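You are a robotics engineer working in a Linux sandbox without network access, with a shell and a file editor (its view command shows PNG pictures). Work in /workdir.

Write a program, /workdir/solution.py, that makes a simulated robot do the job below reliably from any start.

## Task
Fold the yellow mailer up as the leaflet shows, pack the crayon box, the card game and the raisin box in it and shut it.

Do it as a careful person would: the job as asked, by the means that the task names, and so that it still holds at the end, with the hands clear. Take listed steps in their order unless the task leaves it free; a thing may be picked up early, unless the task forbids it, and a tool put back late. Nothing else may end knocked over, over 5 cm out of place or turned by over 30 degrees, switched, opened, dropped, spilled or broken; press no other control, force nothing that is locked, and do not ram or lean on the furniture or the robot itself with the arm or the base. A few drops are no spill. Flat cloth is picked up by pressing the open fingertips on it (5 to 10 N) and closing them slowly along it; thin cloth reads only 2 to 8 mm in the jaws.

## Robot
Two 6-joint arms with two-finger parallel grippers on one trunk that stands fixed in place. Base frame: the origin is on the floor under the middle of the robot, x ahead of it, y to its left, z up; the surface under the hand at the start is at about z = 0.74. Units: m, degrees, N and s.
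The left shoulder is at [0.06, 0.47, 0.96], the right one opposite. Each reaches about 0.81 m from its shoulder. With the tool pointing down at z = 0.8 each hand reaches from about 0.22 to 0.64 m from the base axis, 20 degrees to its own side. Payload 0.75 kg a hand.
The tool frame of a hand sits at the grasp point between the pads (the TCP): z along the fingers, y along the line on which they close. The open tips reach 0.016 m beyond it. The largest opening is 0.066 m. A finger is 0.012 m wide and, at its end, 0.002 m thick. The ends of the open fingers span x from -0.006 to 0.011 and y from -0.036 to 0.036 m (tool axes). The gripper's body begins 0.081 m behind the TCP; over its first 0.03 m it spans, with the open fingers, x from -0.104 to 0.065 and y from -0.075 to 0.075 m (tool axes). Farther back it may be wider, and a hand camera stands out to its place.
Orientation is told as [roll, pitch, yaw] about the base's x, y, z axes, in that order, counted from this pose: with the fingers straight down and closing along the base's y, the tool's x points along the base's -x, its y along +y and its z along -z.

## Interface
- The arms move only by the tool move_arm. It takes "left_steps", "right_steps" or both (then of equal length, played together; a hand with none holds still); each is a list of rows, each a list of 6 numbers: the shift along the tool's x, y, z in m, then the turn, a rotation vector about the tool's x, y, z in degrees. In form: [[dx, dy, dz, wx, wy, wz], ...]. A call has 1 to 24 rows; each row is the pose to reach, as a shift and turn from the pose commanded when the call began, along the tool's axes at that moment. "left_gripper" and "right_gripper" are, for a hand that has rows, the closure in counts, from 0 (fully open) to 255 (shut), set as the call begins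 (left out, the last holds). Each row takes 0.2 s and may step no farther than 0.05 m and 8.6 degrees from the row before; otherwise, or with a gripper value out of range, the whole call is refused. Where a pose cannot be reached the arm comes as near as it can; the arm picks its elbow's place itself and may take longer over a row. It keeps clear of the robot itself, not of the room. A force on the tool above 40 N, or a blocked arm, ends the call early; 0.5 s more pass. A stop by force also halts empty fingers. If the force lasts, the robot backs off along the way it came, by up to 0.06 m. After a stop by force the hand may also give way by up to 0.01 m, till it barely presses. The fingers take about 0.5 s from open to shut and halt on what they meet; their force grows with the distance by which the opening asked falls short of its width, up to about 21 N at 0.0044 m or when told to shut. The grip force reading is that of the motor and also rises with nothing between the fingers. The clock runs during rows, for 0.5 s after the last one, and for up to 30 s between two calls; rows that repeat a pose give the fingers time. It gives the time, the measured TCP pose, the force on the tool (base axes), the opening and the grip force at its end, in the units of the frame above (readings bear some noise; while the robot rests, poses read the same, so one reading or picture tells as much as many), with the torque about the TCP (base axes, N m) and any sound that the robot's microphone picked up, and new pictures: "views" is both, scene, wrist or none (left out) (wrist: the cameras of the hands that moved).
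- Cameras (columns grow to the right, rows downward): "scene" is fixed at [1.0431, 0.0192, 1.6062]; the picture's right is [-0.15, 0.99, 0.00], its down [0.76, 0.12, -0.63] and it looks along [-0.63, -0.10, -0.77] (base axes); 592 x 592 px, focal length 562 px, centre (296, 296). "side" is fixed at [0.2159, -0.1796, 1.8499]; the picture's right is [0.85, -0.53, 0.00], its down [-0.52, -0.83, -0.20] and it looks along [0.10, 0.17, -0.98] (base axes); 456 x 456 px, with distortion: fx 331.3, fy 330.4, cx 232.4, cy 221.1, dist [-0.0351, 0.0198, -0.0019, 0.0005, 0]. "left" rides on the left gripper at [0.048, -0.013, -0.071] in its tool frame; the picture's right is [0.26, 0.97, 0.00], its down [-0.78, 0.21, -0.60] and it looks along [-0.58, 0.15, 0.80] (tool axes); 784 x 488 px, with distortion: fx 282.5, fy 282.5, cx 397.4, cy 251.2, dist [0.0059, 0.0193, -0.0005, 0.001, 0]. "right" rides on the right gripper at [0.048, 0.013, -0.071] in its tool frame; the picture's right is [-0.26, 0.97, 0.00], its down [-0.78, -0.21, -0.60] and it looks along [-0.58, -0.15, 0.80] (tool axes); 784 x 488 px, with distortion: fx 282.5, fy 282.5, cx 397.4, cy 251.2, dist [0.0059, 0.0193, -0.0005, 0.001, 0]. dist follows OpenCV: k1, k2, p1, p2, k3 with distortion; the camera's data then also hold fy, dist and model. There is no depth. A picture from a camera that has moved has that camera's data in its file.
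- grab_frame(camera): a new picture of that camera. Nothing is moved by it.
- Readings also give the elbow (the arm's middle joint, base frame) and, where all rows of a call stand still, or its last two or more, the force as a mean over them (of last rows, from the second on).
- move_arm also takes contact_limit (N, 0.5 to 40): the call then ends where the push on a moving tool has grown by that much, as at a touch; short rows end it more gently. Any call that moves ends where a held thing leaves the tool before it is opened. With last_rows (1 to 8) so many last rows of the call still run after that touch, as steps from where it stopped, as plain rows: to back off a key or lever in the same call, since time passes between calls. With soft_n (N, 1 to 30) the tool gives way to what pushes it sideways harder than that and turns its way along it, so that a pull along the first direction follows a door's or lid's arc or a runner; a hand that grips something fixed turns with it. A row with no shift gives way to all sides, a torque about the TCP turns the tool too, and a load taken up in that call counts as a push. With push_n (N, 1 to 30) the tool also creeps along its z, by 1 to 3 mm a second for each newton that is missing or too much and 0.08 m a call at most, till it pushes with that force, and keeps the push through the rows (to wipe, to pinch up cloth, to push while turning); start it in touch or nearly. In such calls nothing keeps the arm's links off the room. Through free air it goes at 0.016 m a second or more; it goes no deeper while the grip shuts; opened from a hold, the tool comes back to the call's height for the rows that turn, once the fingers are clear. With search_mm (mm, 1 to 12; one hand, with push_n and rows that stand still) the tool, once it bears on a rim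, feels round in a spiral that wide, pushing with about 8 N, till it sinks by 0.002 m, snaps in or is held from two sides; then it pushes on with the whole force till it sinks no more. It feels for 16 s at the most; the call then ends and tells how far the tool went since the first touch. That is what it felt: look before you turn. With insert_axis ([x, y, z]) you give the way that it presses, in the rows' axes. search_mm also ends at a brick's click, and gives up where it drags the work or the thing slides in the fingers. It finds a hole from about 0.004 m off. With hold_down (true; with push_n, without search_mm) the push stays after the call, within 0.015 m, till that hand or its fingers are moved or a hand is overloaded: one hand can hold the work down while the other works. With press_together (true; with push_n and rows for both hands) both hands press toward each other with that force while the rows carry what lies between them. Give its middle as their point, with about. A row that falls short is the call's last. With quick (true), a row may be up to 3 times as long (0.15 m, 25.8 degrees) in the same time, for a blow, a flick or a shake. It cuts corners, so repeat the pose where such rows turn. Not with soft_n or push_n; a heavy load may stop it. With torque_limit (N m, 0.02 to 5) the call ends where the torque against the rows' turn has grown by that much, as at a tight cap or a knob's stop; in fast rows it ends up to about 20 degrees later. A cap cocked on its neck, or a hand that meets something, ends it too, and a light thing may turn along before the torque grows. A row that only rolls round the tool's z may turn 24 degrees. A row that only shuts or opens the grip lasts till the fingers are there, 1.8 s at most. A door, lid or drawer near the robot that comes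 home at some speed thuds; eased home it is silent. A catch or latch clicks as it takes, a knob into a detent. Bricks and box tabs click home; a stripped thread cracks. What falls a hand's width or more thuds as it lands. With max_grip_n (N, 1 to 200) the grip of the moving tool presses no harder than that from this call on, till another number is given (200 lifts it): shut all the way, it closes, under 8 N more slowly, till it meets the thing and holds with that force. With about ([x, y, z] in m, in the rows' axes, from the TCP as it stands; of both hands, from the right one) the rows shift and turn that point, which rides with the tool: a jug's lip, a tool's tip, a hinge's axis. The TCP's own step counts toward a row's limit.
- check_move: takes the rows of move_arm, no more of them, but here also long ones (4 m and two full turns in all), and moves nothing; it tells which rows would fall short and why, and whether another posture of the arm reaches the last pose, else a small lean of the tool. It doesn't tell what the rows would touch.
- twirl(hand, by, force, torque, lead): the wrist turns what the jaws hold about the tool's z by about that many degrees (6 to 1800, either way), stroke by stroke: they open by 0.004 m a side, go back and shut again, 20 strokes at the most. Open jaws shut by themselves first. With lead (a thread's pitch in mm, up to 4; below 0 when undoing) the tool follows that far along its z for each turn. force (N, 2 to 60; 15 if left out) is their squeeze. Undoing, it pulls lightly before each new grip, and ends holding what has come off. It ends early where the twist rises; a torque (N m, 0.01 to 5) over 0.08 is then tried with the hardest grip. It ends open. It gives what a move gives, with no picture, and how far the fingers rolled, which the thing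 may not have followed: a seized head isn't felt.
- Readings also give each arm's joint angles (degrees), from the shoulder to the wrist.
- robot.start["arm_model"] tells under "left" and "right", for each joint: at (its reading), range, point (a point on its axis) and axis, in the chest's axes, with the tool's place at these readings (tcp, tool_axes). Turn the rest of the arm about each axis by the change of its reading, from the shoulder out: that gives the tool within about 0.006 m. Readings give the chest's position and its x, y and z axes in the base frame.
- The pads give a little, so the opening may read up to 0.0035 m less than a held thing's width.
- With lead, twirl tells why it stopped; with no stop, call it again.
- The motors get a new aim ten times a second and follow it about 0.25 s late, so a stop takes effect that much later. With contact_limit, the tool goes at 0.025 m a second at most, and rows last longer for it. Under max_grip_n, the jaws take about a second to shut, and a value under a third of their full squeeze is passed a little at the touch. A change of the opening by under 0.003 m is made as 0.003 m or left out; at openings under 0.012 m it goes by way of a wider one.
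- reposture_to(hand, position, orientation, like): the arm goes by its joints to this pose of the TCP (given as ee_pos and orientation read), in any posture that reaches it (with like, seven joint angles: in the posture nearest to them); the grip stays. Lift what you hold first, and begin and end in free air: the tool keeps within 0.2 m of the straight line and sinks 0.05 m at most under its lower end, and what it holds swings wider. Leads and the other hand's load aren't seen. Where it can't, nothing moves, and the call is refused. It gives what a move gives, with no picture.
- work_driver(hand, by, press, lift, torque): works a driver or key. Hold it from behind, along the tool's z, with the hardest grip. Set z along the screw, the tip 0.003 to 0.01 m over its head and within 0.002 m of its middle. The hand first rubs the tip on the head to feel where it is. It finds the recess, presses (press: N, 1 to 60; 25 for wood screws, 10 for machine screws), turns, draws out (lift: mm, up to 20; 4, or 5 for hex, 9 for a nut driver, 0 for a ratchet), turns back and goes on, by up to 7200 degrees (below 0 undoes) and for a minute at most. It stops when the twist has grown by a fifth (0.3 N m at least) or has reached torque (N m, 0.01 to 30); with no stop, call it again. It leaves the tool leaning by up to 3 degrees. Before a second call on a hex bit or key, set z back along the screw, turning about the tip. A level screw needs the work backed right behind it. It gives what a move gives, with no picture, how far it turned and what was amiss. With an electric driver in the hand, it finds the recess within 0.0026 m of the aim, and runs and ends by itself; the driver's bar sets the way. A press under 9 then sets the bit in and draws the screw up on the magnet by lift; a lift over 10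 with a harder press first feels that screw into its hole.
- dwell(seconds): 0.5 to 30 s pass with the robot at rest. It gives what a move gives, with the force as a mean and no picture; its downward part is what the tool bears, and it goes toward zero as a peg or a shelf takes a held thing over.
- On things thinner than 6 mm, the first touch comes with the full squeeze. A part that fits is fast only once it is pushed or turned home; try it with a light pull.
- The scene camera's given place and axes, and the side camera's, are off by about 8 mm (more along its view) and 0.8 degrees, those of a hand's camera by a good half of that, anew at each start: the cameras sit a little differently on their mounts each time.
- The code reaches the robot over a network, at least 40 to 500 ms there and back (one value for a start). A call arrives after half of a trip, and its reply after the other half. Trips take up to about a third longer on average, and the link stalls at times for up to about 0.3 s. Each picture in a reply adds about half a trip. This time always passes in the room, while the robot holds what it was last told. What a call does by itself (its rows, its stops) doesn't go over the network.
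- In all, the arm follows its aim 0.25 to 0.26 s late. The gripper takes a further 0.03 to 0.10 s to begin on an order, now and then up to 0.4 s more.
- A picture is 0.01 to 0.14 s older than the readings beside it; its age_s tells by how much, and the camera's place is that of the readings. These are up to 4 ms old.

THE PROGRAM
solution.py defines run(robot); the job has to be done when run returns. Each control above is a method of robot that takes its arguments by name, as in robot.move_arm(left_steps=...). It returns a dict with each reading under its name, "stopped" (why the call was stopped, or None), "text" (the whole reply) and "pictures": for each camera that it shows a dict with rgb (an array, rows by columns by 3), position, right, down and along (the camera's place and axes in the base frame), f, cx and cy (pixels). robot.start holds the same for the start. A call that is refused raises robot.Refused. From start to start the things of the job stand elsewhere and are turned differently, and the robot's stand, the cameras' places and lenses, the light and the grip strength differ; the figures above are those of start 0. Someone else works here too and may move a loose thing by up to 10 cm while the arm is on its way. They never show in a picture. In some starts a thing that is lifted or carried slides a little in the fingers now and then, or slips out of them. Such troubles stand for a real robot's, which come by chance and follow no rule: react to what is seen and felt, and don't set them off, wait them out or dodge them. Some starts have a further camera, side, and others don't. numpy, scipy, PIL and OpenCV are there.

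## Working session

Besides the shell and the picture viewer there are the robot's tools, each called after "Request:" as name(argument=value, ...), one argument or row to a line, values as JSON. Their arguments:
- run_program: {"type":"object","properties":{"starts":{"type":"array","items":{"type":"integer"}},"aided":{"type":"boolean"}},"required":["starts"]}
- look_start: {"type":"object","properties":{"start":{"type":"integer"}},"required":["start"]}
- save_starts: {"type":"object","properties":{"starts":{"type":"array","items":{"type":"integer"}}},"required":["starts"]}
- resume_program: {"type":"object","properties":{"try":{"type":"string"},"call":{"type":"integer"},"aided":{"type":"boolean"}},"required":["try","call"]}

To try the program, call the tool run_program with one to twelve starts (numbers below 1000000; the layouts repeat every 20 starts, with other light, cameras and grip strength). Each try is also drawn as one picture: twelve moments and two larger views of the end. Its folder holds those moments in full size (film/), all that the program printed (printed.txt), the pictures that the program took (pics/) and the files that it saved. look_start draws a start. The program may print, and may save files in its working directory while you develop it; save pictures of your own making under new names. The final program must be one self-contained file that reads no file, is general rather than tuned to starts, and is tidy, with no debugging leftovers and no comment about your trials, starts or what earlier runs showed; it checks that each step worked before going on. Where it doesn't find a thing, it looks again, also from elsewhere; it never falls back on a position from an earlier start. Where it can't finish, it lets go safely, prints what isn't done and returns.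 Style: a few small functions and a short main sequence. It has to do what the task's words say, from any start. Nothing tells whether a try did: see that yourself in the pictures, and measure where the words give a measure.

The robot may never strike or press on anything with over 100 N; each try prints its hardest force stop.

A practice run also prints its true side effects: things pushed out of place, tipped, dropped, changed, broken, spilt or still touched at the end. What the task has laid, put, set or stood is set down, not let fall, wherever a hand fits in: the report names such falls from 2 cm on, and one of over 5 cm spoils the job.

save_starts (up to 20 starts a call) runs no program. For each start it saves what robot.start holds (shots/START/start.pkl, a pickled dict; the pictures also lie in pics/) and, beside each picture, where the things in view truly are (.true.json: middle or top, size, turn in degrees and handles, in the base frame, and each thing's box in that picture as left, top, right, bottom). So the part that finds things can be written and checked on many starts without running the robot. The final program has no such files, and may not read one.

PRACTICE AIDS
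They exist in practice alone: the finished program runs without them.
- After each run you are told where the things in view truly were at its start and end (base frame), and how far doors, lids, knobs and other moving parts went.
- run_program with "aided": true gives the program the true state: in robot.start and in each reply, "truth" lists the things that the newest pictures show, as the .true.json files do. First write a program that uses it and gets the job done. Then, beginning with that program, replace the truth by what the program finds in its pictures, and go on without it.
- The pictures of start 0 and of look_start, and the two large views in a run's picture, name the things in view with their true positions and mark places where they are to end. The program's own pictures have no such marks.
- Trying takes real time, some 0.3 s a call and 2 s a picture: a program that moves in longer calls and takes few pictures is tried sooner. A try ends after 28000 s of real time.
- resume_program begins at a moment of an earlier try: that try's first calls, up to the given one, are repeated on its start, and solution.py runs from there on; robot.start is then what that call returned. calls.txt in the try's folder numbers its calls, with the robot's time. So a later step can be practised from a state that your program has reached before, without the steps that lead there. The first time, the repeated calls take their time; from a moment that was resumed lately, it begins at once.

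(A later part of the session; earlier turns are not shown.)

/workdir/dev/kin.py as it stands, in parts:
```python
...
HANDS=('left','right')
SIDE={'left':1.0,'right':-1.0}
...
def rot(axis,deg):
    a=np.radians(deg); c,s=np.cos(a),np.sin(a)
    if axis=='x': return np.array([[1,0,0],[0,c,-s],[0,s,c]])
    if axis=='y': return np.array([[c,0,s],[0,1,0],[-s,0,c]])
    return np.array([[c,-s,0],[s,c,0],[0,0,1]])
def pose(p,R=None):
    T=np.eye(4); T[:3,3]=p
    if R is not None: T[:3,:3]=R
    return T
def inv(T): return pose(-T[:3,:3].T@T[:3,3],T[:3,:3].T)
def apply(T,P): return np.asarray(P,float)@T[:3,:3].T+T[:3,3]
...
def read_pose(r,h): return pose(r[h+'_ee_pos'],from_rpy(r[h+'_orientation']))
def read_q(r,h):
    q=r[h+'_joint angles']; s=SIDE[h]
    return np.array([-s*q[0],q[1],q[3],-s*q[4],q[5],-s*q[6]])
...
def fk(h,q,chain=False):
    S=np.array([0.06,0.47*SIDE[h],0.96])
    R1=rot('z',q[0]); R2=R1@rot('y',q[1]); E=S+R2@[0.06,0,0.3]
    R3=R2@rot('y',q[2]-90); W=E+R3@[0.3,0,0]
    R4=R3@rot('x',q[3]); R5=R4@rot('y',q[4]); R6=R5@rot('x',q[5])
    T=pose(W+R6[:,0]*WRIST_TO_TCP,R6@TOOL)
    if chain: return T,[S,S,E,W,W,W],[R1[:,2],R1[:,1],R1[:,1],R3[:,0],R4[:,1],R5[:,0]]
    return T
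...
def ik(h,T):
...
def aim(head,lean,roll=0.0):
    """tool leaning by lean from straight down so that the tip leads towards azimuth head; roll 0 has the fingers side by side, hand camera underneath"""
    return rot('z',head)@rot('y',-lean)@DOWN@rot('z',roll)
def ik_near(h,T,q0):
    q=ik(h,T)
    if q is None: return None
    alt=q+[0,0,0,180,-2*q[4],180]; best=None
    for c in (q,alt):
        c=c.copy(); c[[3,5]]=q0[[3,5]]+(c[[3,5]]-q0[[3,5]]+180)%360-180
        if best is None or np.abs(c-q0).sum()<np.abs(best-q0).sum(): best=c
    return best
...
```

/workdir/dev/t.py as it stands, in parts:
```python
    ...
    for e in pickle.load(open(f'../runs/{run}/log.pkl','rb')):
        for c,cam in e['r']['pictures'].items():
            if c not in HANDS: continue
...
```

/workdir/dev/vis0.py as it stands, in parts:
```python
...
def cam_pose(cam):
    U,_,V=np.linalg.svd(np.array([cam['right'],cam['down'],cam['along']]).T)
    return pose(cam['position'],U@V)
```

View /workdir/v/o.png

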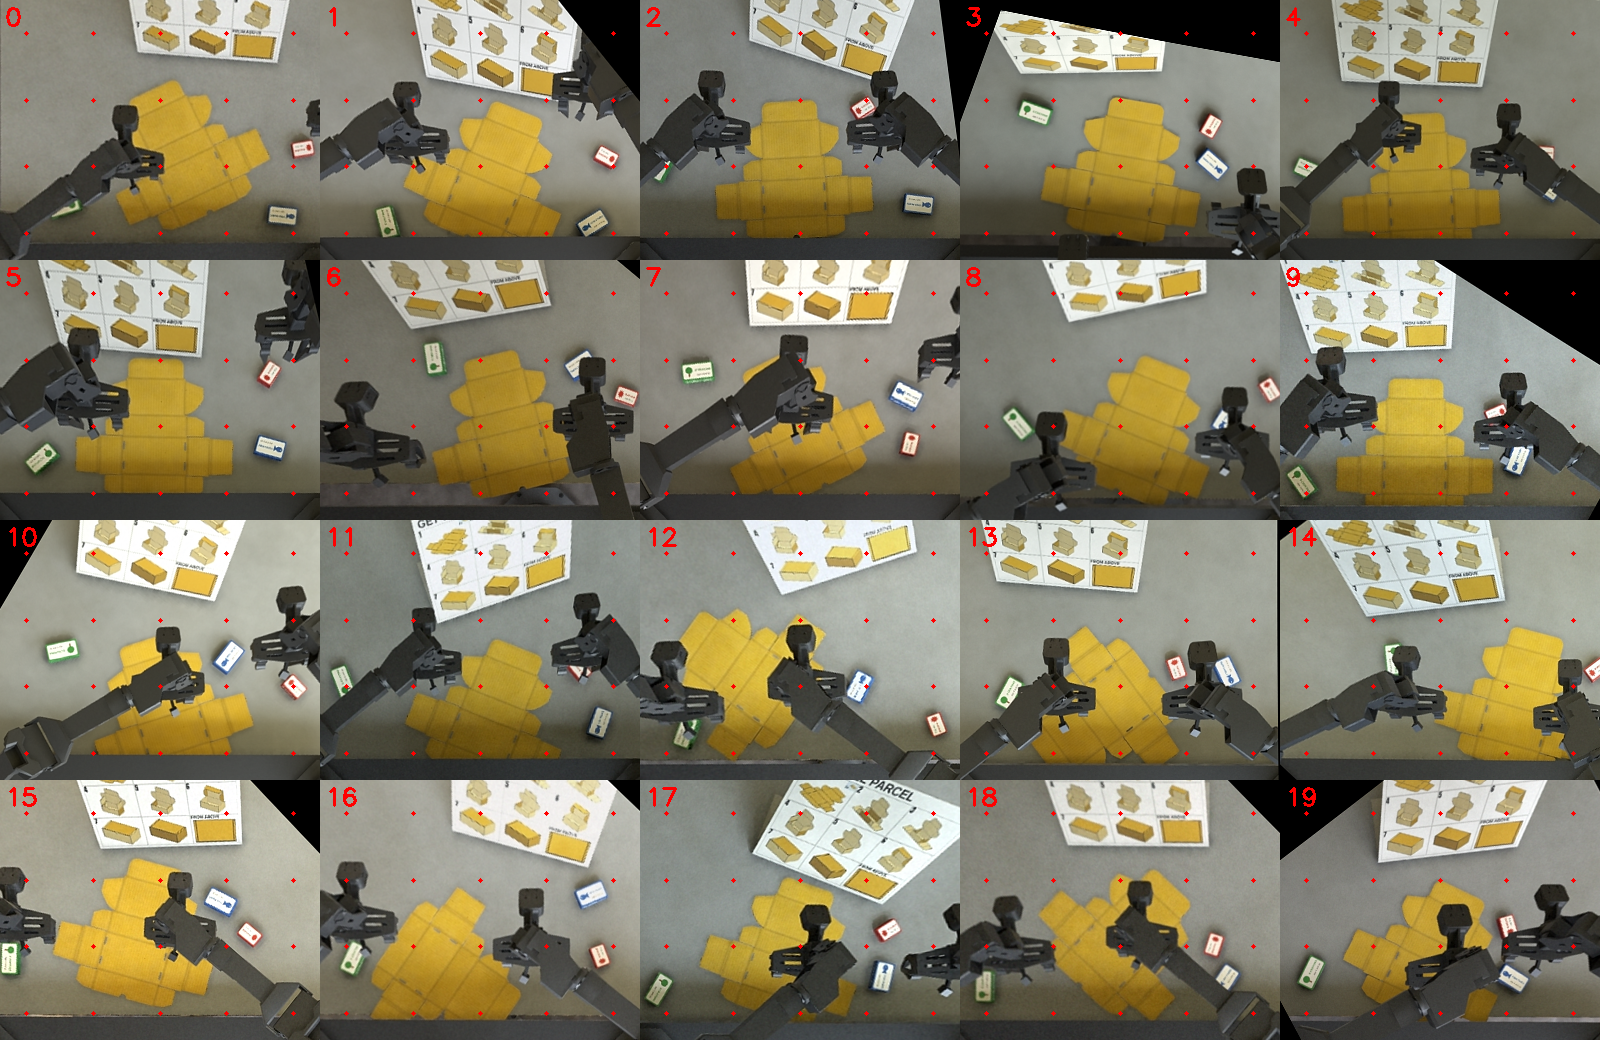

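```bash
cd /workdir/dev; cat > vis.py <<'E'
from scipy.ndimage import map_coordinates
TABLE=0.74
def mirror(P): return P+[(-u,v) for u,v in P[::-1]]
def panels():
    ear=[(94.8,59),(143,59),(147,63),(147,103),(122,117.5),(94.8,119)]
    out={'base':(None,(0,0),(0,1),mirror([(98.3,-56.5),(98.3,56.5)])),
         'front':('base',(0,-56.5),(0,-1),mirror([(0,-112),(10,-121),(94.8,-121),(94.8,-56.5)])),
         'back':('base',(0,56.5),(0,1),mirror([(94.8,56.5),(94.8,121.7)])),
         'lid':('back',(0,121.7),(0,1),mirror([(88,121.7),(88,231)])),
         'tuck':('lid',(0,231),(0,1),mirror([(84.5,231),(84.5,266),(82,275),(76,284),(62,290)]))}
    for h,s in (('left',-1),('right',1)):
        for name,parent,u,outline in (
            ('front ear','front',94.8,[(u,-v) for u,v in ear]),('back ear','back',94.8,ear),
            ('wing','lid',87,[(87,124),(97,125),(110,131),(124,143),(142.5,169),(142.5,203.5),(87,224)]),
            ('outer','base',98.3,[(98.3,-57.5),(163.4,-57.5),(163.4,57.5),(98.3,57.5)]),
            ('top',h+' outer',163.4,[(163.4,-53.5),(170,-53.5),(170,53.5),(163.4,53.5)]),
            ('inner',h+' top',170,[(170,-53.5),(233,-50.5),(233,50.5),(170,53.5)])):
            out[h+' '+name]=(parent,(s*u,0),(s,0),[(s*u,v) for u,v in outline])
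    return out
PANELS=panels(); CREASES=list(PANELS)[1:]
def outline_points():
    rows=[]; label=np.full((600,600),-1,'i2')
    for i,(_,_,_,P) in enumerate(PANELS.values()):
        P=np.array(P,float); cv2.fillPoly(label,[np.round(P+300).astype('i4')],i)
        sense=np.sign(cv2.contourArea(P.astype('f4'),True))
        for a,b in zip(P,np.roll(P,-1,0)):
            L=np.linalg.norm(b-a); t=(b-a)/max(L,1e-9)
            rows+=[np.r_[i,(a+t*s)/1e3,0,sense*t[1],-sense*t[0],0] for s in np.arange(3,L-2,4)]
    rows=np.array(rows)
    return rows[:,0].astype(int),rows[:,1:4],rows[:,4:],label
EDGE_PANEL,EDGE_POINT,EDGE_OUT,LABEL=outline_points()
def screw(axis,point,deg):
    R=Rot.from_rotvec(np.asarray(axis)*deg,degrees=True).as_matrix()
    return pose(point-R@point,R)
def frames(box):
    """mid-plane frame and crease of each panel"""
    F={'base':pose([box['x'],box['y'],TABLE+.0015],rot('z',box['yaw']))}; axes={}
    for n in CREASES:
        parent,p,d,_=PANELS[n]; a=np.array([d[1],-d[0],0.]); p=np.r_[p,0]/1e3
        F[n]=F[parent]@screw(a,p,box[n]); axes[n]=(F[parent][:3,:3]@a,apply(F[parent],p))
    return F,axes
def chain(n): return [] if n=='base' else chain(PANELS[n][0])+[n]
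CARRIES={c:np.array([c in chain(n) for n in PANELS]) for c in CREASES}
class View:
    def __init__(s,name,pic,q=None):
        s.name,s.q=name,q; s.K=np.array([[pic['f'],0,pic['cx']-.5],[0,pic.get('fy',pic['f']),pic['cy']-.5],[0,0,1]])
        s.rgb=cv2.undistort(np.ascontiguousarray(pic['rgb']),s.K,np.array(pic.get('dist',[0]*5),float))
        U,_,V=np.linalg.svd(np.array([pic['right'],pic['down'],pic['along']]).T); s.told=pose(pic['position'],U@V)
        f=cv2.GaussianBlur(s.rgb.astype('f4'),(0,0),.7); s.yellow=np.minimum(f[...,0],f[...,1])-f[...,2]; s.light=f.sum(-1)
    def place(s,cal):
        x=cal[s.name]; C=s.told@pose(x[:3]/1e3,Rot.from_rotvec(x[3:6],degrees=True).as_matrix())
        s.C=C if s.q is None else fk(s.name,s.q+x[6:])@inv(fk(s.name,s.q))@C
    def project(s,P):
        Q=apply(inv(s.C),P)@s.K.T
        return Q[...,:2]/np.maximum(Q[...,2:],1e-4)
    def rays(s,px): return np.c_[px,np.ones(len(px))]@np.linalg.inv(s.K).T@s.C[:3,:3].T
    def sample(s,im,px): return map_coordinates(im,[px[...,1],px[...,0]],order=1)
def hits(view,F,px):
    """whether the rays through these pixels meet the card"""
    D=view.rays(px); hit=np.zeros(len(px),bool)
    for i,T in enumerate(F.values()):
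        o=apply(inv(T),view.C[:3,3]); d=D@T[:3,:3]; t=-o[2]/(d[:,2]+1e-12)
        uv=np.clip(np.round((o[:2]+t[:,None]*d[:,:2])*1e3+300),0,599).astype(int)
        hit|=(t>0)&(LABEL[uv[:,1],uv[:,0]]==i)
    return hit
def edges(view,F,reach):
    """silhouette points of the model and how far off the yellow ends in the picture"""
    T=np.array(list(F.values()))[EDGE_PANEL]; R=T[:,:3,:3]; up=R[:,:,2]
    P=np.einsum('nij,nj->ni',R,EDGE_POINT)+T[:,:3,3]; out=np.einsum('nij,nj->ni',R,EDGE_OUT)
    m=np.cross(np.cross(up,out),P-view.C[:3,3]); m*=np.sign((m*out).sum(1))[:,None]/np.linalg.norm(m,axis=1)[:,None]
    P=P+up*.0015*np.sign((m*up).sum(1))[:,None]; p=view.project(P); H,W=view.light.shape
    n=m@view.C[:3,:2]; n/=np.linalg.norm(n,axis=1)[:,None]; gain=((view.project(P+m*1e-3)-p)*n).sum(1)
    i=np.flatnonzero((apply(inv(view.C),P)[:,2]>.03)&(p>5).all(1)&(p<[W-5,H-5]).all(1))
    i=i[~hits(view,F,p[i]+3*n[i])&~hits(view,F,p[i]+(3+reach*gain[i,None]/2)*n[i])]
    L=np.clip(reach*gain[i],2.5,40); s=np.arange(-44,44.1,.5)[None if reach>5 else slice(56,121)].ravel()
    G=p[i,None]+s[None,:,None]*n[i,None]; y=view.sample(view.yellow,G); b=view.sample(view.light,G)
    g=(y[:,5:-9]-y[:,9:-5])*((y[:,:-14]>.17*(b[:,:-14]+30))&(y[:,14:]<.12*(b[:,14:]+30))&(b[:,14:]>.55*b[:,:-14]))
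    s=s[7:-7]; k=np.argmax(g*np.exp(-.5*(s/L[:,None])**2)*(np.abs(s)<1.5*L[:,None]),1); j=np.arange(len(i))
    w=np.maximum(y[:,5:-9]-y[:,9:-5],0)**2*(np.abs(s-s[k,None])<1.6)
    ok=(g[j,k]>8)&(np.abs(s[k])<1.5*L); d=(w*s).sum(1)/(w.sum(1)+1e-9); i=i[ok]
    return P[i],m[i],d[ok]/gain[i],gain[i],EDGE_PANEL[i]
CAL_SD={'hand':np.array([3,3,3,.5,.5,.5,.3,.3,.3,1.5,1.5,1.5]),'fixed':np.array([8,8,12,.8,.8,.8])}
def lever(P,m,axis,point): return np.cross(axis,P-point).__mul__(m).sum(1)*17.453
def fit(views,box,sd,cal,tune=(),reaches=(20,12,8,5,3,3),info=None):
    """Gauss-Newton fit of the box entries named in sd, and of the cameras named in tune, to the yellow outline (mm, degrees)"""
    keys=list(sd); box=dict(box); unit=np.array([1e-3 if k in 'xy' else 1 for k in keys])
    at={c:len(keys)+sum(len(cal[k]) for k in tune[:i]) for i,c in enumerate(tune)}
    prior=np.concatenate([[sd[k] for k in keys]]+[CAL_SD['hand' if c in HANDS else 'fixed'] for c in tune])**-2.0
    x=np.concatenate([np.zeros(len(keys))]+[cal[c] for c in tune]); start=np.array([box[k] for k in keys])
    for reach in reaches:
        F,axes=frames(box); A=np.diag(prior); g=-prior*x; seen=[]
        for v in views:
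            v.place(cal); P,m,d,gain,panel=edges(v,F,reach); J=np.zeros((len(P),len(x)))
            for j,k in enumerate(keys):
                J[:,j]=m[:,'xy'.index(k)] if k in 'xy' else lever(P,m,[0,0,1],F['base'][:3,3]) if k=='yaw' else lever(P,m,*axes[k])*CARRIES[k][panel]
            own=-np.column_stack([m@v.C[:3,:3]]+[lever(P,m,a,v.C[:3,3]) for a in v.C[:3,:3].T])
            if v.name in tune:
                j=at[v.name]; J[:,j:j+6]=own
                if v.q is not None: J[:,j+6:j+12]=-np.column_stack([lever(P,m,a,p) for p,a in zip(*fk(v.name,v.q,True)[1:])])
            noise=np.hypot(np.hypot(.6/gain,.6),reach/6); w=.2/noise**2/(1+(d/(1.5*noise))**2)
            B=own.T@(own*w[:,None])+np.diag(np.array([.4]*3+[.08]*3)**-2); X=J.T@(own*w[:,None])@np.linalg.inv(B)
            A+=J.T@(J*w[:,None])-X@(own.T@(J*w[:,None])); g+=J.T@(w*d)-X@(own.T@(w*d)); seen.append((d,panel,P,m,gain))
        x=x+np.linalg.solve(A,g); box.update(zip(keys,start+x[:len(keys)]*unit))
        for c in tune: cal[c]=x[at[c]:at[c]+len(cal[c])]
    if info is not None: info.update(seen=seen,sd=np.sqrt(np.diag(np.linalg.inv(A))))
    return box
def flat(x,y,yaw): return dict({c:0.0 for c in CREASES},x=x,y=y,yaw=yaw)
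def new_cal(): return {'left':np.zeros(12),'right':np.zeros(12),'scene':np.zeros(6),'side':np.zeros(6)}
def views_of(r): return [View(c,p,ik_near(c,read_pose(r,c),read_q(r,c)) if c in HANDS else None) for c,p in r['pictures'].items()]
def draw(v,box,cal,reach=3):
    v.place(cal); F,_=frames(box); im=v.rgb.copy()
    for n,T in F.items():
        P=apply(T,np.c_[np.array(PANELS[n][3])/1e3,np.zeros(len(PANELS[n][3]))])
        if (apply(inv(v.C),P)[:,2]>.02).all(): cv2.polylines(im,[np.round(v.project(P)*8).astype('i4')],True,(0,0,255),1,cv2.LINE_AA,3)
    P,m,d,gain,_=edges(v,F,reach)
    for p in v.project(P+m*d[:,None]/1e3): im[int(np.clip(p[1]+.5,0,im.shape[0]-1)),int(np.clip(p[0]+.5,0,im.shape[1]-1))]=(255,0,0)
    return im
E
cat > t2.py <<'E'
exec(open('kin.py').read()); exec(open('vis.py').read())
import time
R={}
for run,b0 in (('010_start2',flat(.303,.027,-86.8)),('010_start3',flat(.310,-.009,-99.7))):
    V=[v for e in pickle.load(open(f'../runs/{run}/log.pkl','rb')) for v in views_of(e['r']) if v.name in HANDS]
    for sel in (V,V[:16],V[16:32],V[32:48],V[48:64]):
        cal=new_cal(); t=time.time(); info={}
        b=fit(sel,b0,dict(x=20,y=20,yaw=5),cal,('left','right'),(30,20,12,8,5,3,3),info)
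        d=np.concatenate([s[0] for s in info['seen']])
        print(run,len(sel),'%.1fs'%(time.time()-t),[round(b[k]*f,1) for k,f in (('x',1e3),('y',1e3),('yaw',1))],len(d),'med',np.median(d).round(2),np.median(np.abs(d)).round(2))
        for h in HANDS:
            if sel is V: R[h]=cal[h]
            T=[pose([.3,SIDE[h]*.1,.76],aim(-SIDE[h]*60,20,r)) for r in (0,90,-90)]
            print('   ',cal[h].round(2),np.array([(fk(h,ik(h,t)+cal[h][6:])-fk(h,ik(h,t)+R[h][6:]))[:3,3]*1e3 for t in T]).round(1).ravel())
        if sel is V:
            print(info['sd'].round(2)); pickle.dump((info['seen'],b),open(run+'.seen','wb'))
            cv2.imwrite('../v/a.png',np.vstack([np.hstack([draw(v,b,cal) for v in V[i:i+2]]) for i in (4,10)])[...,::-1])
E
python3 t2.py
```

```text
010_start2 72 2.7s [np.float64(306.8), np.float64(30.6), np.float64(-86.5)] 14566 med -0.08 0.49
    [-1.31  2.81 -0.17 -0.1   0.18  0.25 -0.1   0.18 -0.13  1.93  0.28  0.55] [0. 0. 0. 0. 0. 0. 0. 0. 0.]
    [ 0.33 -0.91  0.99 -0.03  0.7  -0.19  0.05  0.28 -0.66  1.37 -0.91 -3.69] [0. 0. 0. 0. 0. 0. 0. 0. 0.]
[0.32 0.37 0.04 0.44 0.21 0.29 0.03 0.28 0.37 0.04 0.07 0.08 0.03 0.04 0.47 0.44 0.21 0.29 0.03 0.28 0.37 0.04 0.07 0.08 0.03 0.03 0.46]
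010_start2 16 0.6s [np.float64(305.9), np.float64(30.3), np.float64(-86.7)] 3418 med -0.1 0.53
    [-1.02  2.95 -0.03 -0.06  0.16  0.21 -0.21  0.15 -0.09  1.94  0.25  0.61] [-0.8 -0.4  0.1 -0.8 -0.4  0.1 -0.8 -0.4  0.1]
    [ 0.23 -0.56  2.13  0.07  0.68 -0.08  0.06 -0.04 -0.28  1.41 -1.   -3.67] [-0.8 -1.1  1.  -0.8 -1.1  1.  -0.8 -1.1  1. ]
010_start2 16 0.6s [np.float64(307.1), np.float64(29.0), np.float64(-86.4)] 3327 med -0.08 0.47
    [-0.81  2.19  1.12 -0.03  0.13  0.16 -0.19  0.05 -0.11  1.93  0.17  0.44] [-0.2 -0.9  1.1 -0.2 -0.9  1.1 -0.2 -0.9  1.1]
    [ 0.12 -1.46  0.15 -0.21  0.59 -0.12 -0.03  0.13 -0.4   1.27 -0.96 -3.95] [-0.1 -1.5  0.1 -0.1 -1.5  0.1 -0.1 -1.5  0.1]
010_start2 16 0.6s [np.float64(306.7), np.float64(31.9), np.float64(-86.6)] 2973 med -0.08 0.51
    [-0.71  2.93 -1.03 -0.15  0.14  0.21 -0.06  0.18 -0.04  1.95  0.24  0.71] [-0.   0.7 -0.3 -0.   0.7 -0.3 -0.   0.7 -0.3]
    [ 0.87 -0.83  2.76  0.18  0.62 -0.08  0.13  0.08 -0.57  1.31 -0.92 -3.6 ] [-0.4  0.4  1.2 -0.4  0.4  1.2 -0.4  0.4  1.2]
010_start2 16 0.7s [np.float64(305.9), np.float64(29.9), np.float64(-86.4)] 3274 med -0.07 0.37
    [-2.22  2.42 -0.29 -0.15  0.24  0.32 -0.18  0.14 -0.08  1.9   0.26  0.42] [-0.7 -0.2  0.1 -0.7 -0.2  0.1 -0.7 -0.2  0.1]
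    [ 0.83 -1.23  1.15 -0.16  0.6  -0.12  0.05  0.1  -0.41  1.36 -1.01 -3.82] [-0.5 -0.8  0.4 -0.5 -0.8  0.4 -0.5 -0.8  0.4]
010_start3 72 2.8s [np.float64(307.7), np.float64(-8.7), np.float64(-99.7)] 13788 med -0.08 0.44
    [-3.31 -1.25  3.14 -0.07  0.22 -0.09  1.01  0.01 -0.05 -2.38  1.33 -0.38] [0. 0. 0. 0. 0. 0. 0. 0. 0.]
    [ 0.42  0.43 -1.47  0.09  0.34  0.4  -0.6  -0.13  0.37  1.04  1.07  0.17] [0. 0. 0. 0. 0. 0. 0. 0. 0.]
[0.32 0.35 0.04 0.44 0.21 0.3  0.03 0.27 0.36 0.04 0.07 0.09 0.04 0.05 0.46 0.44 0.2  0.26 0.03 0.27 0.37 0.04 0.07 0.08 0.03 0.03 0.47]
010_start3 16 0.6s [np.float64(307.9), np.float64(-8.7), np.float64(-99.6)] 3126 med -0.1 0.45
    [-3.28 -0.66  2.94  0.02  0.14  0.03  1.    0.04 -0.01 -2.46  1.24 -0.5 ] [-0.1 -0.  -0.3 -0.1 -0.  -0.3 -0.1 -0.  -0.3]
    [ 0.32  0.51 -1.66  0.09  0.36  0.32 -0.61 -0.02  0.27  1.05  1.12  0.21] [ 0.2  0.2 -0.5  0.2  0.2 -0.5  0.2  0.2 -0.5]
010_start3 16 0.6s [np.float64(307.5), np.float64(-9.3), np.float64(-99.7)] 2990 med -0.11 0.45
    [-3.27 -1.79  2.99 -0.15  0.12  0.    0.91  0.01 -0.12 -2.32  1.38 -0.67] [-0.4 -0.7  0.2 -0.4 -0.7  0.2 -0.4 -0.7  0.2]
    [ 0.57  0.49 -1.75  0.02  0.39  0.32 -0.6  -0.15  0.45  0.99  1.03  0.32] [-0.2 -0.3 -0.1 -0.2 -0.3 -0.1 -0.2 -0.3 -0.1]
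010_start3 16 0.6s [np.float64(306.8), np.float64(-7.7), np.float64(-99.7)] 3198 med -0.08 0.38
    [-2.93 -1.21  2.27 -0.16  0.13  0.02  0.97  0.01  0.09 -2.37  1.25 -0.49] [-0.6  0.5 -0.5 -0.6  0.5 -0.5 -0.6  0.5 -0.5]
    [ 0.16  0.73 -1.84  0.08  0.42  0.36 -0.47 -0.01  0.27  1.14  1.11  0.31] [-0.8  0.8 -0.5 -0.8  0.8 -0.5 -0.8  0.8 -0.5]
010_start3 16 0.6s [np.float64(307.8), np.float64(-8.3), np.float64(-99.6)] 3058 med -0.03 0.32
    [-3.19 -0.82  2.59 -0.11  0.07  0.1   1.    0.11 -0.06 -2.41  1.33 -0.59] [-0.2  0.2 -0.7 -0.2  0.2 -0.7 -0.2  0.2 -0.7]
    [ 0.38  0.27 -1.31  0.1   0.39  0.33 -0.57 -0.13  0.32  0.97  1.07  0.34] [0.1 0.4 0.2 0.1 0.4 0.2 0.1 0.4 0.2]
```

View /workdir/v/a.png

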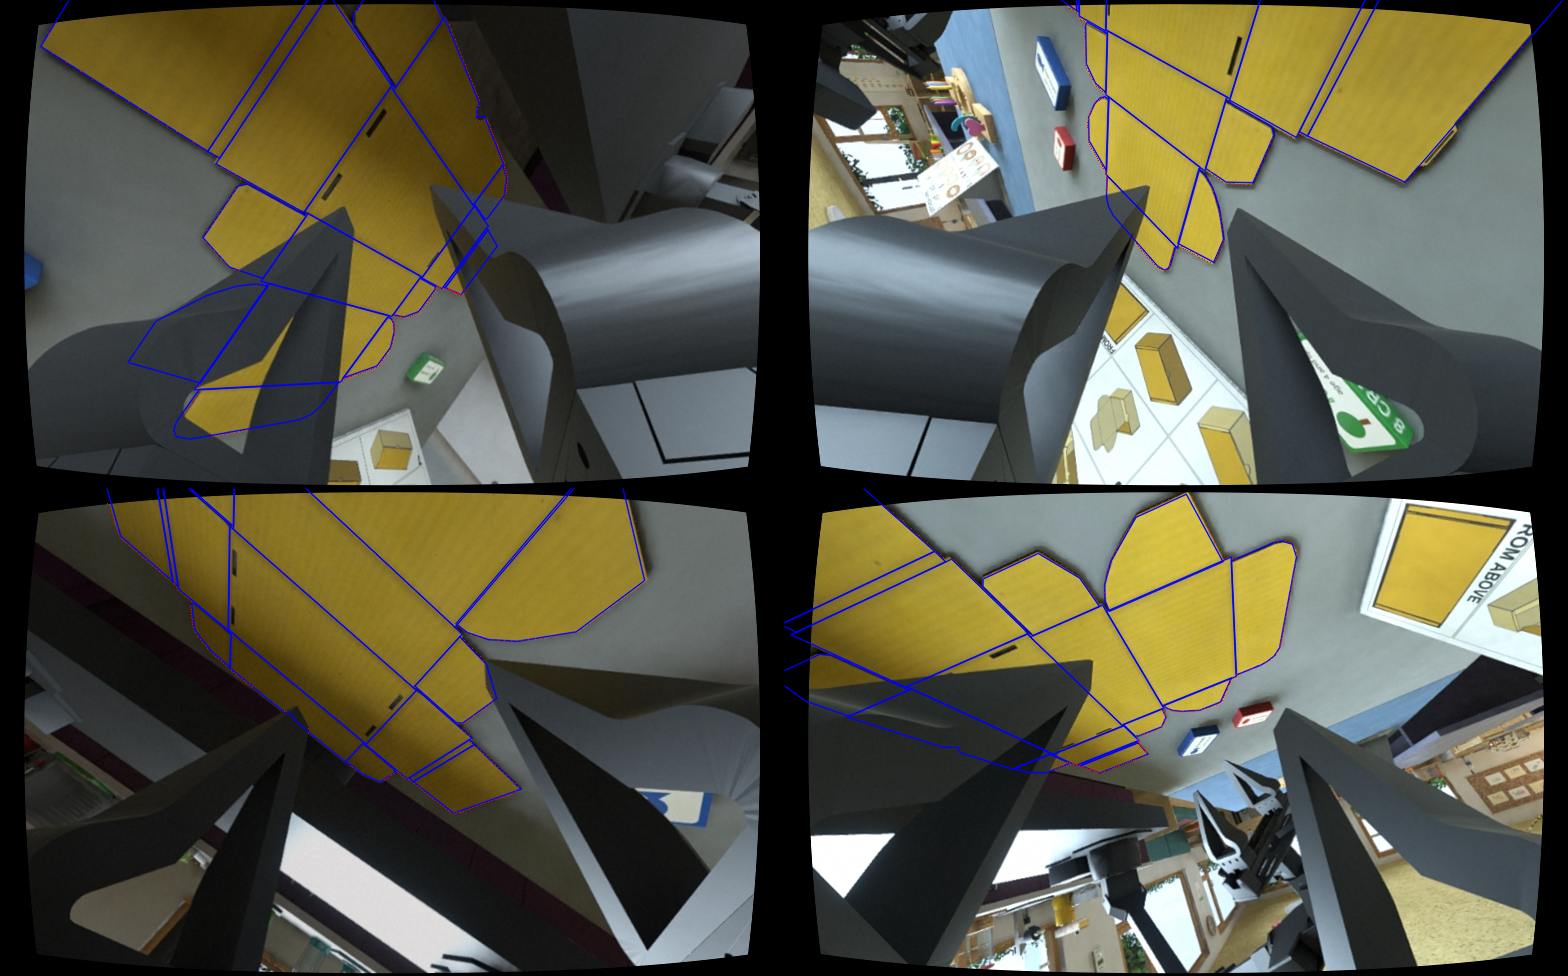

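```bash
cd /workdir/dev; cat > t3.py <<'E'
exec(open('kin.py').read()); exec(open('vis.py').read())
rows=[]
for run in ('010_start2','010_start3'):
    seen,b=pickle.load(open(run+'.seen','rb')); F,_=frames(b)
    for d,panel,P,m,gain in seen:
        rows.append(np.c_[apply(inv(F['base']),P)[:,:2]*1e3,d/np.maximum(np.hypot(m[:,0],m[:,1]),.3),panel,gain])
rows=np.vstack(rows); rows=rows[rows[:,4]>.9]
for i,(n,(_,_,_,P)) in enumerate(PANELS.items()):
    P=np.array(P,float)
    for a,b in zip(P,np.roll(P,-1,0)):
        L=np.linalg.norm(b-a)
        if L<5: continue
        t=(b-a)/L; s=(rows[:,:2]-a)@t; o=(rows[:,:2]-a)@[t[1],-t[0]]
        k=(rows[:,3]==i)&(np.abs(o)<.1)&(s>0)&(s<L)
        if k.sum()>30: print(n,a,b,k.sum(),[round(float(np.median(rows[k&(s>=L*j/3)&(s<=L*(j+1)/3),2])),1) if (k&(s>=L*j/3)&(s<=L*(j+1)/3)).any() else None for j in range(3)])
E
python3 t3.py
```

```text
front [   0. -112.] [  10. -121.] 80 [-2.8, -3.5, -3.0]
front [  10. -121.] [  94.8 -121. ] 746 [0.1, 0.1, -0.0]
front [ -94.8 -121. ] [ -10. -121.] 636 [0.4, 0.5, 0.3]
front [ -10. -121.] [   0. -112.] 96 [-2.7, -3.4, -2.6]
lid [ 88.  121.7] [ 88. 231.] 87 [1.7, None, -0.2]
lid [ 88. 231.] [-88. 231.] 57 [0.0, None, 0.0]
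lid [-88. 231.] [-88.  121.7] 72 [-0.6, None, 1.7]
tuck [ 84.5 231. ] [ 84.5 266. ] 333 [-2.6, -2.7, -2.6]
tuck [ 84.5 266. ] [ 82. 275.] 78 [-1.9, None, -1.5]
tuck [ 82. 275.] [ 76. 284.] 73 [-0.5, -0.5, None]
tuck [ 76. 284.] [ 62. 290.] 92 [0.0, 0.2, -0.1]
tuck [ 62. 290.] [-62. 290.] 907 [-0.7, -0.6, -0.7]
tuck [-62. 290.] [-76. 284.] 80 [-0.1, 0.4, 0.0]
tuck [-76. 284.] [-82. 275.] 52 [-0.4, -0.5, None]
tuck [-82. 275.] [-84.5 266. ] 54 [-1.6, None, -2.2]
tuck [-84.5 266. ] [-84.5 231. ] 277 [-2.7, -2.7, -2.6]
left front ear [-147.  -63.] [-147. -103.] 267 [-0.6, -0.7, -0.6]
left front ear [-147. -103.] [-122.  -117.5] 139 [0.7, 0.6, 0.6]
left front ear [-122.  -117.5] [ -94.8 -119. ] 129 [0.3, 0.4, 0.7]
left back ear [-147.   63.] [-147.  103.] 634 [-0.1, -0.1, -0.1]
left back ear [-147.  103.] [-122.   117.5] 367 [0.1, 0.1, 0.0]
left back ear [-122.   117.5] [-94.8 119. ] 383 [-0.2, -0.1, 0.1]
left wing [-97. 125.] [-110.  131.] 210 [-1.3, -1.1, -1.3]
left wing [-110.  131.] [-124.  143.] 265 [-1.6, -1.4, -1.4]
left wing [-124.  143.] [-142.5  169. ] 407 [-1.4, -1.0, -1.0]
left wing [-142.5  169. ] [-142.5  203.5] 382 [-0.0, 0.0, -0.0]
left wing [-142.5  203.5] [-87. 224.] 627 [0.7, 0.5, 0.3]
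left outer [-98.3 -57.5] [-163.4  -57.5] 116 [None, 0.1, 0.7]
left outer [-163.4   57.5] [-98.3  57.5] 229 [0.0, -0.5, None]
left top [-170.    53.5] [-163.4   53.5] 50 [None, -0.3, None]
left inner [-170.   -53.5] [-233.   -50.5] 465 [0.5, 0.6, 0.6]
left inner [-233.   -50.5] [-233.    50.5] 714 [0.5, -0.2, 0.8]
left inner [-233.    50.5] [-170.    53.5] 714 [-0.4, -0.3, -0.3]
right front ear [147. -63.] [ 147. -103.] 375 [-0.4, -0.4, -0.4]
right front ear [ 147. -103.] [ 122.  -117.5] 190 [0.3, 0.2, 0.2]
right front ear [ 122.  -117.5] [  94.8 -119. ] 156 [-0.0, 0.0, -0.1]
right back ear [147.  63.] [147. 103.] 652 [-0.0, -0.0, 0.0]
right back ear [147. 103.] [122.  117.5] 375 [0.0, -0.0, -0.1]
right back ear [122.  117.5] [ 94.8 119. ] 387 [-0.2, -0.1, 0.1]
right wing [ 97. 125.] [110. 131.] 214 [-1.0, -0.9, -1.1]
right wing [110. 131.] [124. 143.] 270 [-1.2, -1.0, -1.4]
right wing [124. 143.] [142.5 169. ] 372 [-1.2, -0.8, -0.9]
right wing [142.5 169. ] [142.5 203.5] 375 [0.0, 0.1, 0.1]
right wing [142.5 203.5] [ 87. 224.] 623 [0.7, 0.6, 0.2]
right outer [ 98.3 -57.5] [163.4 -57.5] 186 [None, -0.3, 0.4]
right outer [163.4  57.5] [98.3 57.5] 281 [0.0, -0.2, None]
right top [163.4 -53.5] [170.  -53.5] 42 [None, 0.2, None]
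right top [170.   53.5] [163.4  53.5] 60 [None, -0.3, None]
right inner [170.  -53.5] [233.  -50.5] 512 [0.3, 0.2, 0.1]
right inner [233.  -50.5] [233.   50.5] 589 [0.6, -0.2, 0.9]
right inner [233.   50.5] [170.   53.5] 590 [-0.4, -0.3, -0.3]
```

```bash
cd /workdir/dev; python3 - <<'E'
s=open('vis.py').read()
s=s.replace("mirror([(0,-112),(10,-121),(94.8,-121),(94.8,-56.5)])","mirror([(4,-111.5),(9,-115),(11,-121),(94.8,-121),(94.8,-56.5)])")
s=s.replace("mirror([(84.5,231),(84.5,266),(82,275),(76,284),(62,290)])","mirror([(82,231),(82,266),(80.5,275),(76,283.5),(68,288),(60,289.4)])")
s=s.replace("[(87,124),(97,125),(110,131),(124,143),(142.5,169),(142.5,203.5),(87,224)]","[(87,125),(96.5,126.2),(109.5,132),(123,144),(142.5,170),(142.5,204.2),(87,224.3)]")
s=s.replace("(170,-53.5),(233,-50.5),(233,50.5),(170,53.5)","(170,-53.5),(232.8,-50.5),(232.8,50.5),(170,53.5)")
s=s.replace("TABLE+.0015]","box['z']]").replace("x=x,y=y,yaw=yaw","x=x,y=y,z=TABLE+.0015,yaw=yaw").replace("in 'xy'","in tuple('xyz')").replace("'xy'.index","'xyz'.index")
open('vis.py','w').write(s)
s=open('t2.py').read()
s=s.replace("dict(x=20,y=20,yaw=5)","dict(x=20,y=20,z=3,yaw=5)").replace("[round(b[k]*f,1) for k,f in (('x',1e3),('y',1e3),('yaw',1))]","np.array([b[k]*f for k,f in (('x',1e3),('y',1e3),('z',1e3),('yaw',1))]).round(1)").replace(",V[48:64]","")
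open('t2.py','w').write(s)
E
python3 t2.py; python3 - <<'E'
import pickle
for run in ('010_start2','010_start3'):
    L=pickle.load(open(f'/workdir/runs/{run}/log.pkl','rb'))
    for e in (L[0],L[10],L[-1]):
        r=e['r']; print(r['chest position'],r['chest axes'],[ (x['centre'],x['yaw']) for x in (r.get('truth') or []) if x['name']=='yellow mailer'])
E
```

```text
010_start2 72 2.9s [304.9  30.4 744.5 -86.5] 14584 med -0.06 0.34
    [-1.38  3.76 -1.41 -0.06  0.16  0.31 -0.27 -0.07 -0.01  1.88  0.37  0.29] [0. 0. 0. 0. 0. 0. 0. 0. 0.]
    [ 0.46  0.28  0.04  0.05  0.6  -0.02  0.21 -0.02 -0.5   1.38 -0.85 -3.73] [0. 0. 0. 0. 0. 0. 0. 0. 0.]
[0.33 0.36 0.4  0.04 0.44 0.24 0.31 0.03 0.28 0.37 0.04 0.08 0.08 0.03 0.04 0.47 0.44 0.24 0.3  0.03 0.28 0.37 0.04 0.08 0.08 0.03 0.03 0.46]
010_start2 16 0.7s [304.4  30.3 744.7 -86.6] 3426 med -0.06 0.34
    [-1.11  3.67 -1.42 -0.06  0.15  0.24 -0.34 -0.06 -0.05  1.9   0.4   0.4 ] [-0.4 -0.5  0.1 -0.4 -0.5  0.1 -0.4 -0.5  0.1]
    [ 0.31  0.45  0.7   0.12  0.64 -0.03  0.22 -0.26 -0.24  1.41 -0.92 -3.6 ] [-0.6 -0.7  0.8 -0.6 -0.7  0.8 -0.6 -0.7  0.8]
010_start2 16 0.7s [305.6  29.4 743.3 -86.4] 3341 med -0.05 0.3
    [-1.32  3.07 -0.25 -0.07  0.2   0.24 -0.28  0.02 -0.1   1.88  0.29  0.31] [ 0.3 -0.6 -0.2  0.3 -0.6 -0.2  0.3 -0.6 -0.2]
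    [ 0.1  -0.37 -0.06 -0.14  0.58 -0.11  0.08  0.04 -0.42  1.27 -0.84 -3.81] [ 0.5 -1.3 -0.8  0.5 -1.3 -0.8  0.5 -1.3 -0.8]
010_start2 16 0.6s [304.8  31.  744.8 -86.5] 2975 med -0.04 0.25
    [-1.38  3.56 -1.95 -0.12  0.2   0.24 -0.25 -0.08 -0.03  1.96  0.45  0.33] [0.1 0.1 0.1 0.1 0.1 0.1 0.1 0.1 0.1]
    [ 0.7   0.44  0.95  0.2   0.61 -0.05  0.29 -0.17 -0.43  1.34 -0.89 -3.55] [-0.4  0.5  1.  -0.4  0.5  1.  -0.4  0.5  1. ]
010_start3 72 2.9s [306.2  -8.8 743.5 -99.7] 13796 med -0.04 0.29
    [-3.61 -0.64  2.48 -0.05  0.32 -0.21  0.86 -0.19  0.05 -2.38  1.38 -0.41] [0. 0. 0. 0. 0. 0. 0. 0. 0.]
    [ 0.54  1.   -2.23  0.08  0.32  0.44 -0.5  -0.32  0.51  1.08  1.13  0.25] [0. 0. 0. 0. 0. 0. 0. 0. 0.]
[0.33 0.35 0.41 0.04 0.44 0.23 0.31 0.03 0.27 0.36 0.04 0.08 0.09 0.04 0.05 0.46 0.44 0.23 0.28 0.03 0.27 0.37 0.04 0.08 0.08 0.03 0.03 0.47]
010_start3 16 0.6s [306.5  -9.  742.9 -99.6] 3124 med -0.07 0.36
    [-3.43 -0.38  2.44 -0.    0.16 -0.01  0.83 -0.09  0.03 -2.42  1.27 -0.65] [-0.1 -0.3 -0.5 -0.1 -0.3 -0.5 -0.1 -0.3 -0.5]
    [ 0.4   0.8  -2.16  0.05  0.36  0.35 -0.54 -0.18  0.42  1.1   1.16  0.25] [ 0.3 -0.1 -0.7  0.3 -0.1 -0.7  0.3 -0.1 -0.7]
010_start3 16 0.6s [306.5  -8.8 743.1 -99.8] 2996 med -0.05 0.28
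    [-3.21 -1.04  2.33 -0.1   0.16 -0.02  0.83 -0.13 -0.03 -2.31  1.43 -0.69] [ 0.  -0.3 -0.2  0.  -0.3 -0.2  0.  -0.3 -0.2]
    [ 0.52  1.07 -2.3   0.05  0.4   0.35 -0.5  -0.21  0.41  1.04  1.12  0.43] [ 0.2  0.3 -0.4  0.2  0.3 -0.4  0.2  0.3 -0.4]
010_start3 16 0.6s [305.5  -8.5 743.9 -99.7] 3192 med -0.06 0.24
    [-3.32 -0.64  1.66 -0.09  0.16  0.04  0.81 -0.18  0.07 -2.37  1.36 -0.74] [-0.3 -0.1 -0.1 -0.3 -0.1 -0.1 -0.3 -0.1 -0.1]
    [-0.01  1.47 -3.06  0.04  0.44  0.38 -0.41 -0.2   0.39  1.13  1.18  0.4 ] [-0.5  0.7 -0.5 -0.5  0.7 -0.5 -0.5  0.7 -0.5]
[0.0, 0.0, 0.9599] [[1.0, 0.0, 0.0], [0.0, 1.0, 0.0], [0.0, 0.0, 1.0]] [([0.303, 0.027, 0.741], -87.0)]
[0.0, 0.0, 0.9599] [[1.0, 0.0, 0.0], [0.0, 1.0, 0.0], [0.0, 0.0, 1.0]] [([0.303, 0.027, 0.741], -87.0)]
[0.0, 0.0, 0.9599] [[1.0, 0.0, 0.0], [0.0, 1.0, 0.0], [0.0, 0.0, 1.0]] [([0.303, 0.027, 0.741], -87.0)]
[-0.0001, -0.0, 0.9601] [[1.0, 0.0, 0.0], [0.0, 1.0, 0.0], [0.0, 0.0, 1.0]] [([0.31, -0.009, 0.741], -100.0)]
[-0.0001, -0.0, 0.9601] [[1.0, 0.0, 0.0], [0.0, 1.0, 0.0], [0.0, 0.0, 1.0]] [([0.31, -0.009, 0.741], -100.0)]
[-0.0001, -0.0, 0.9601] [[1.0, 0.0, 0.0], [0.0, 1.0, 0.0], [0.0, 0.0, 1.0]] [([0.31, -0.009, 0.741], -100.0)]
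```

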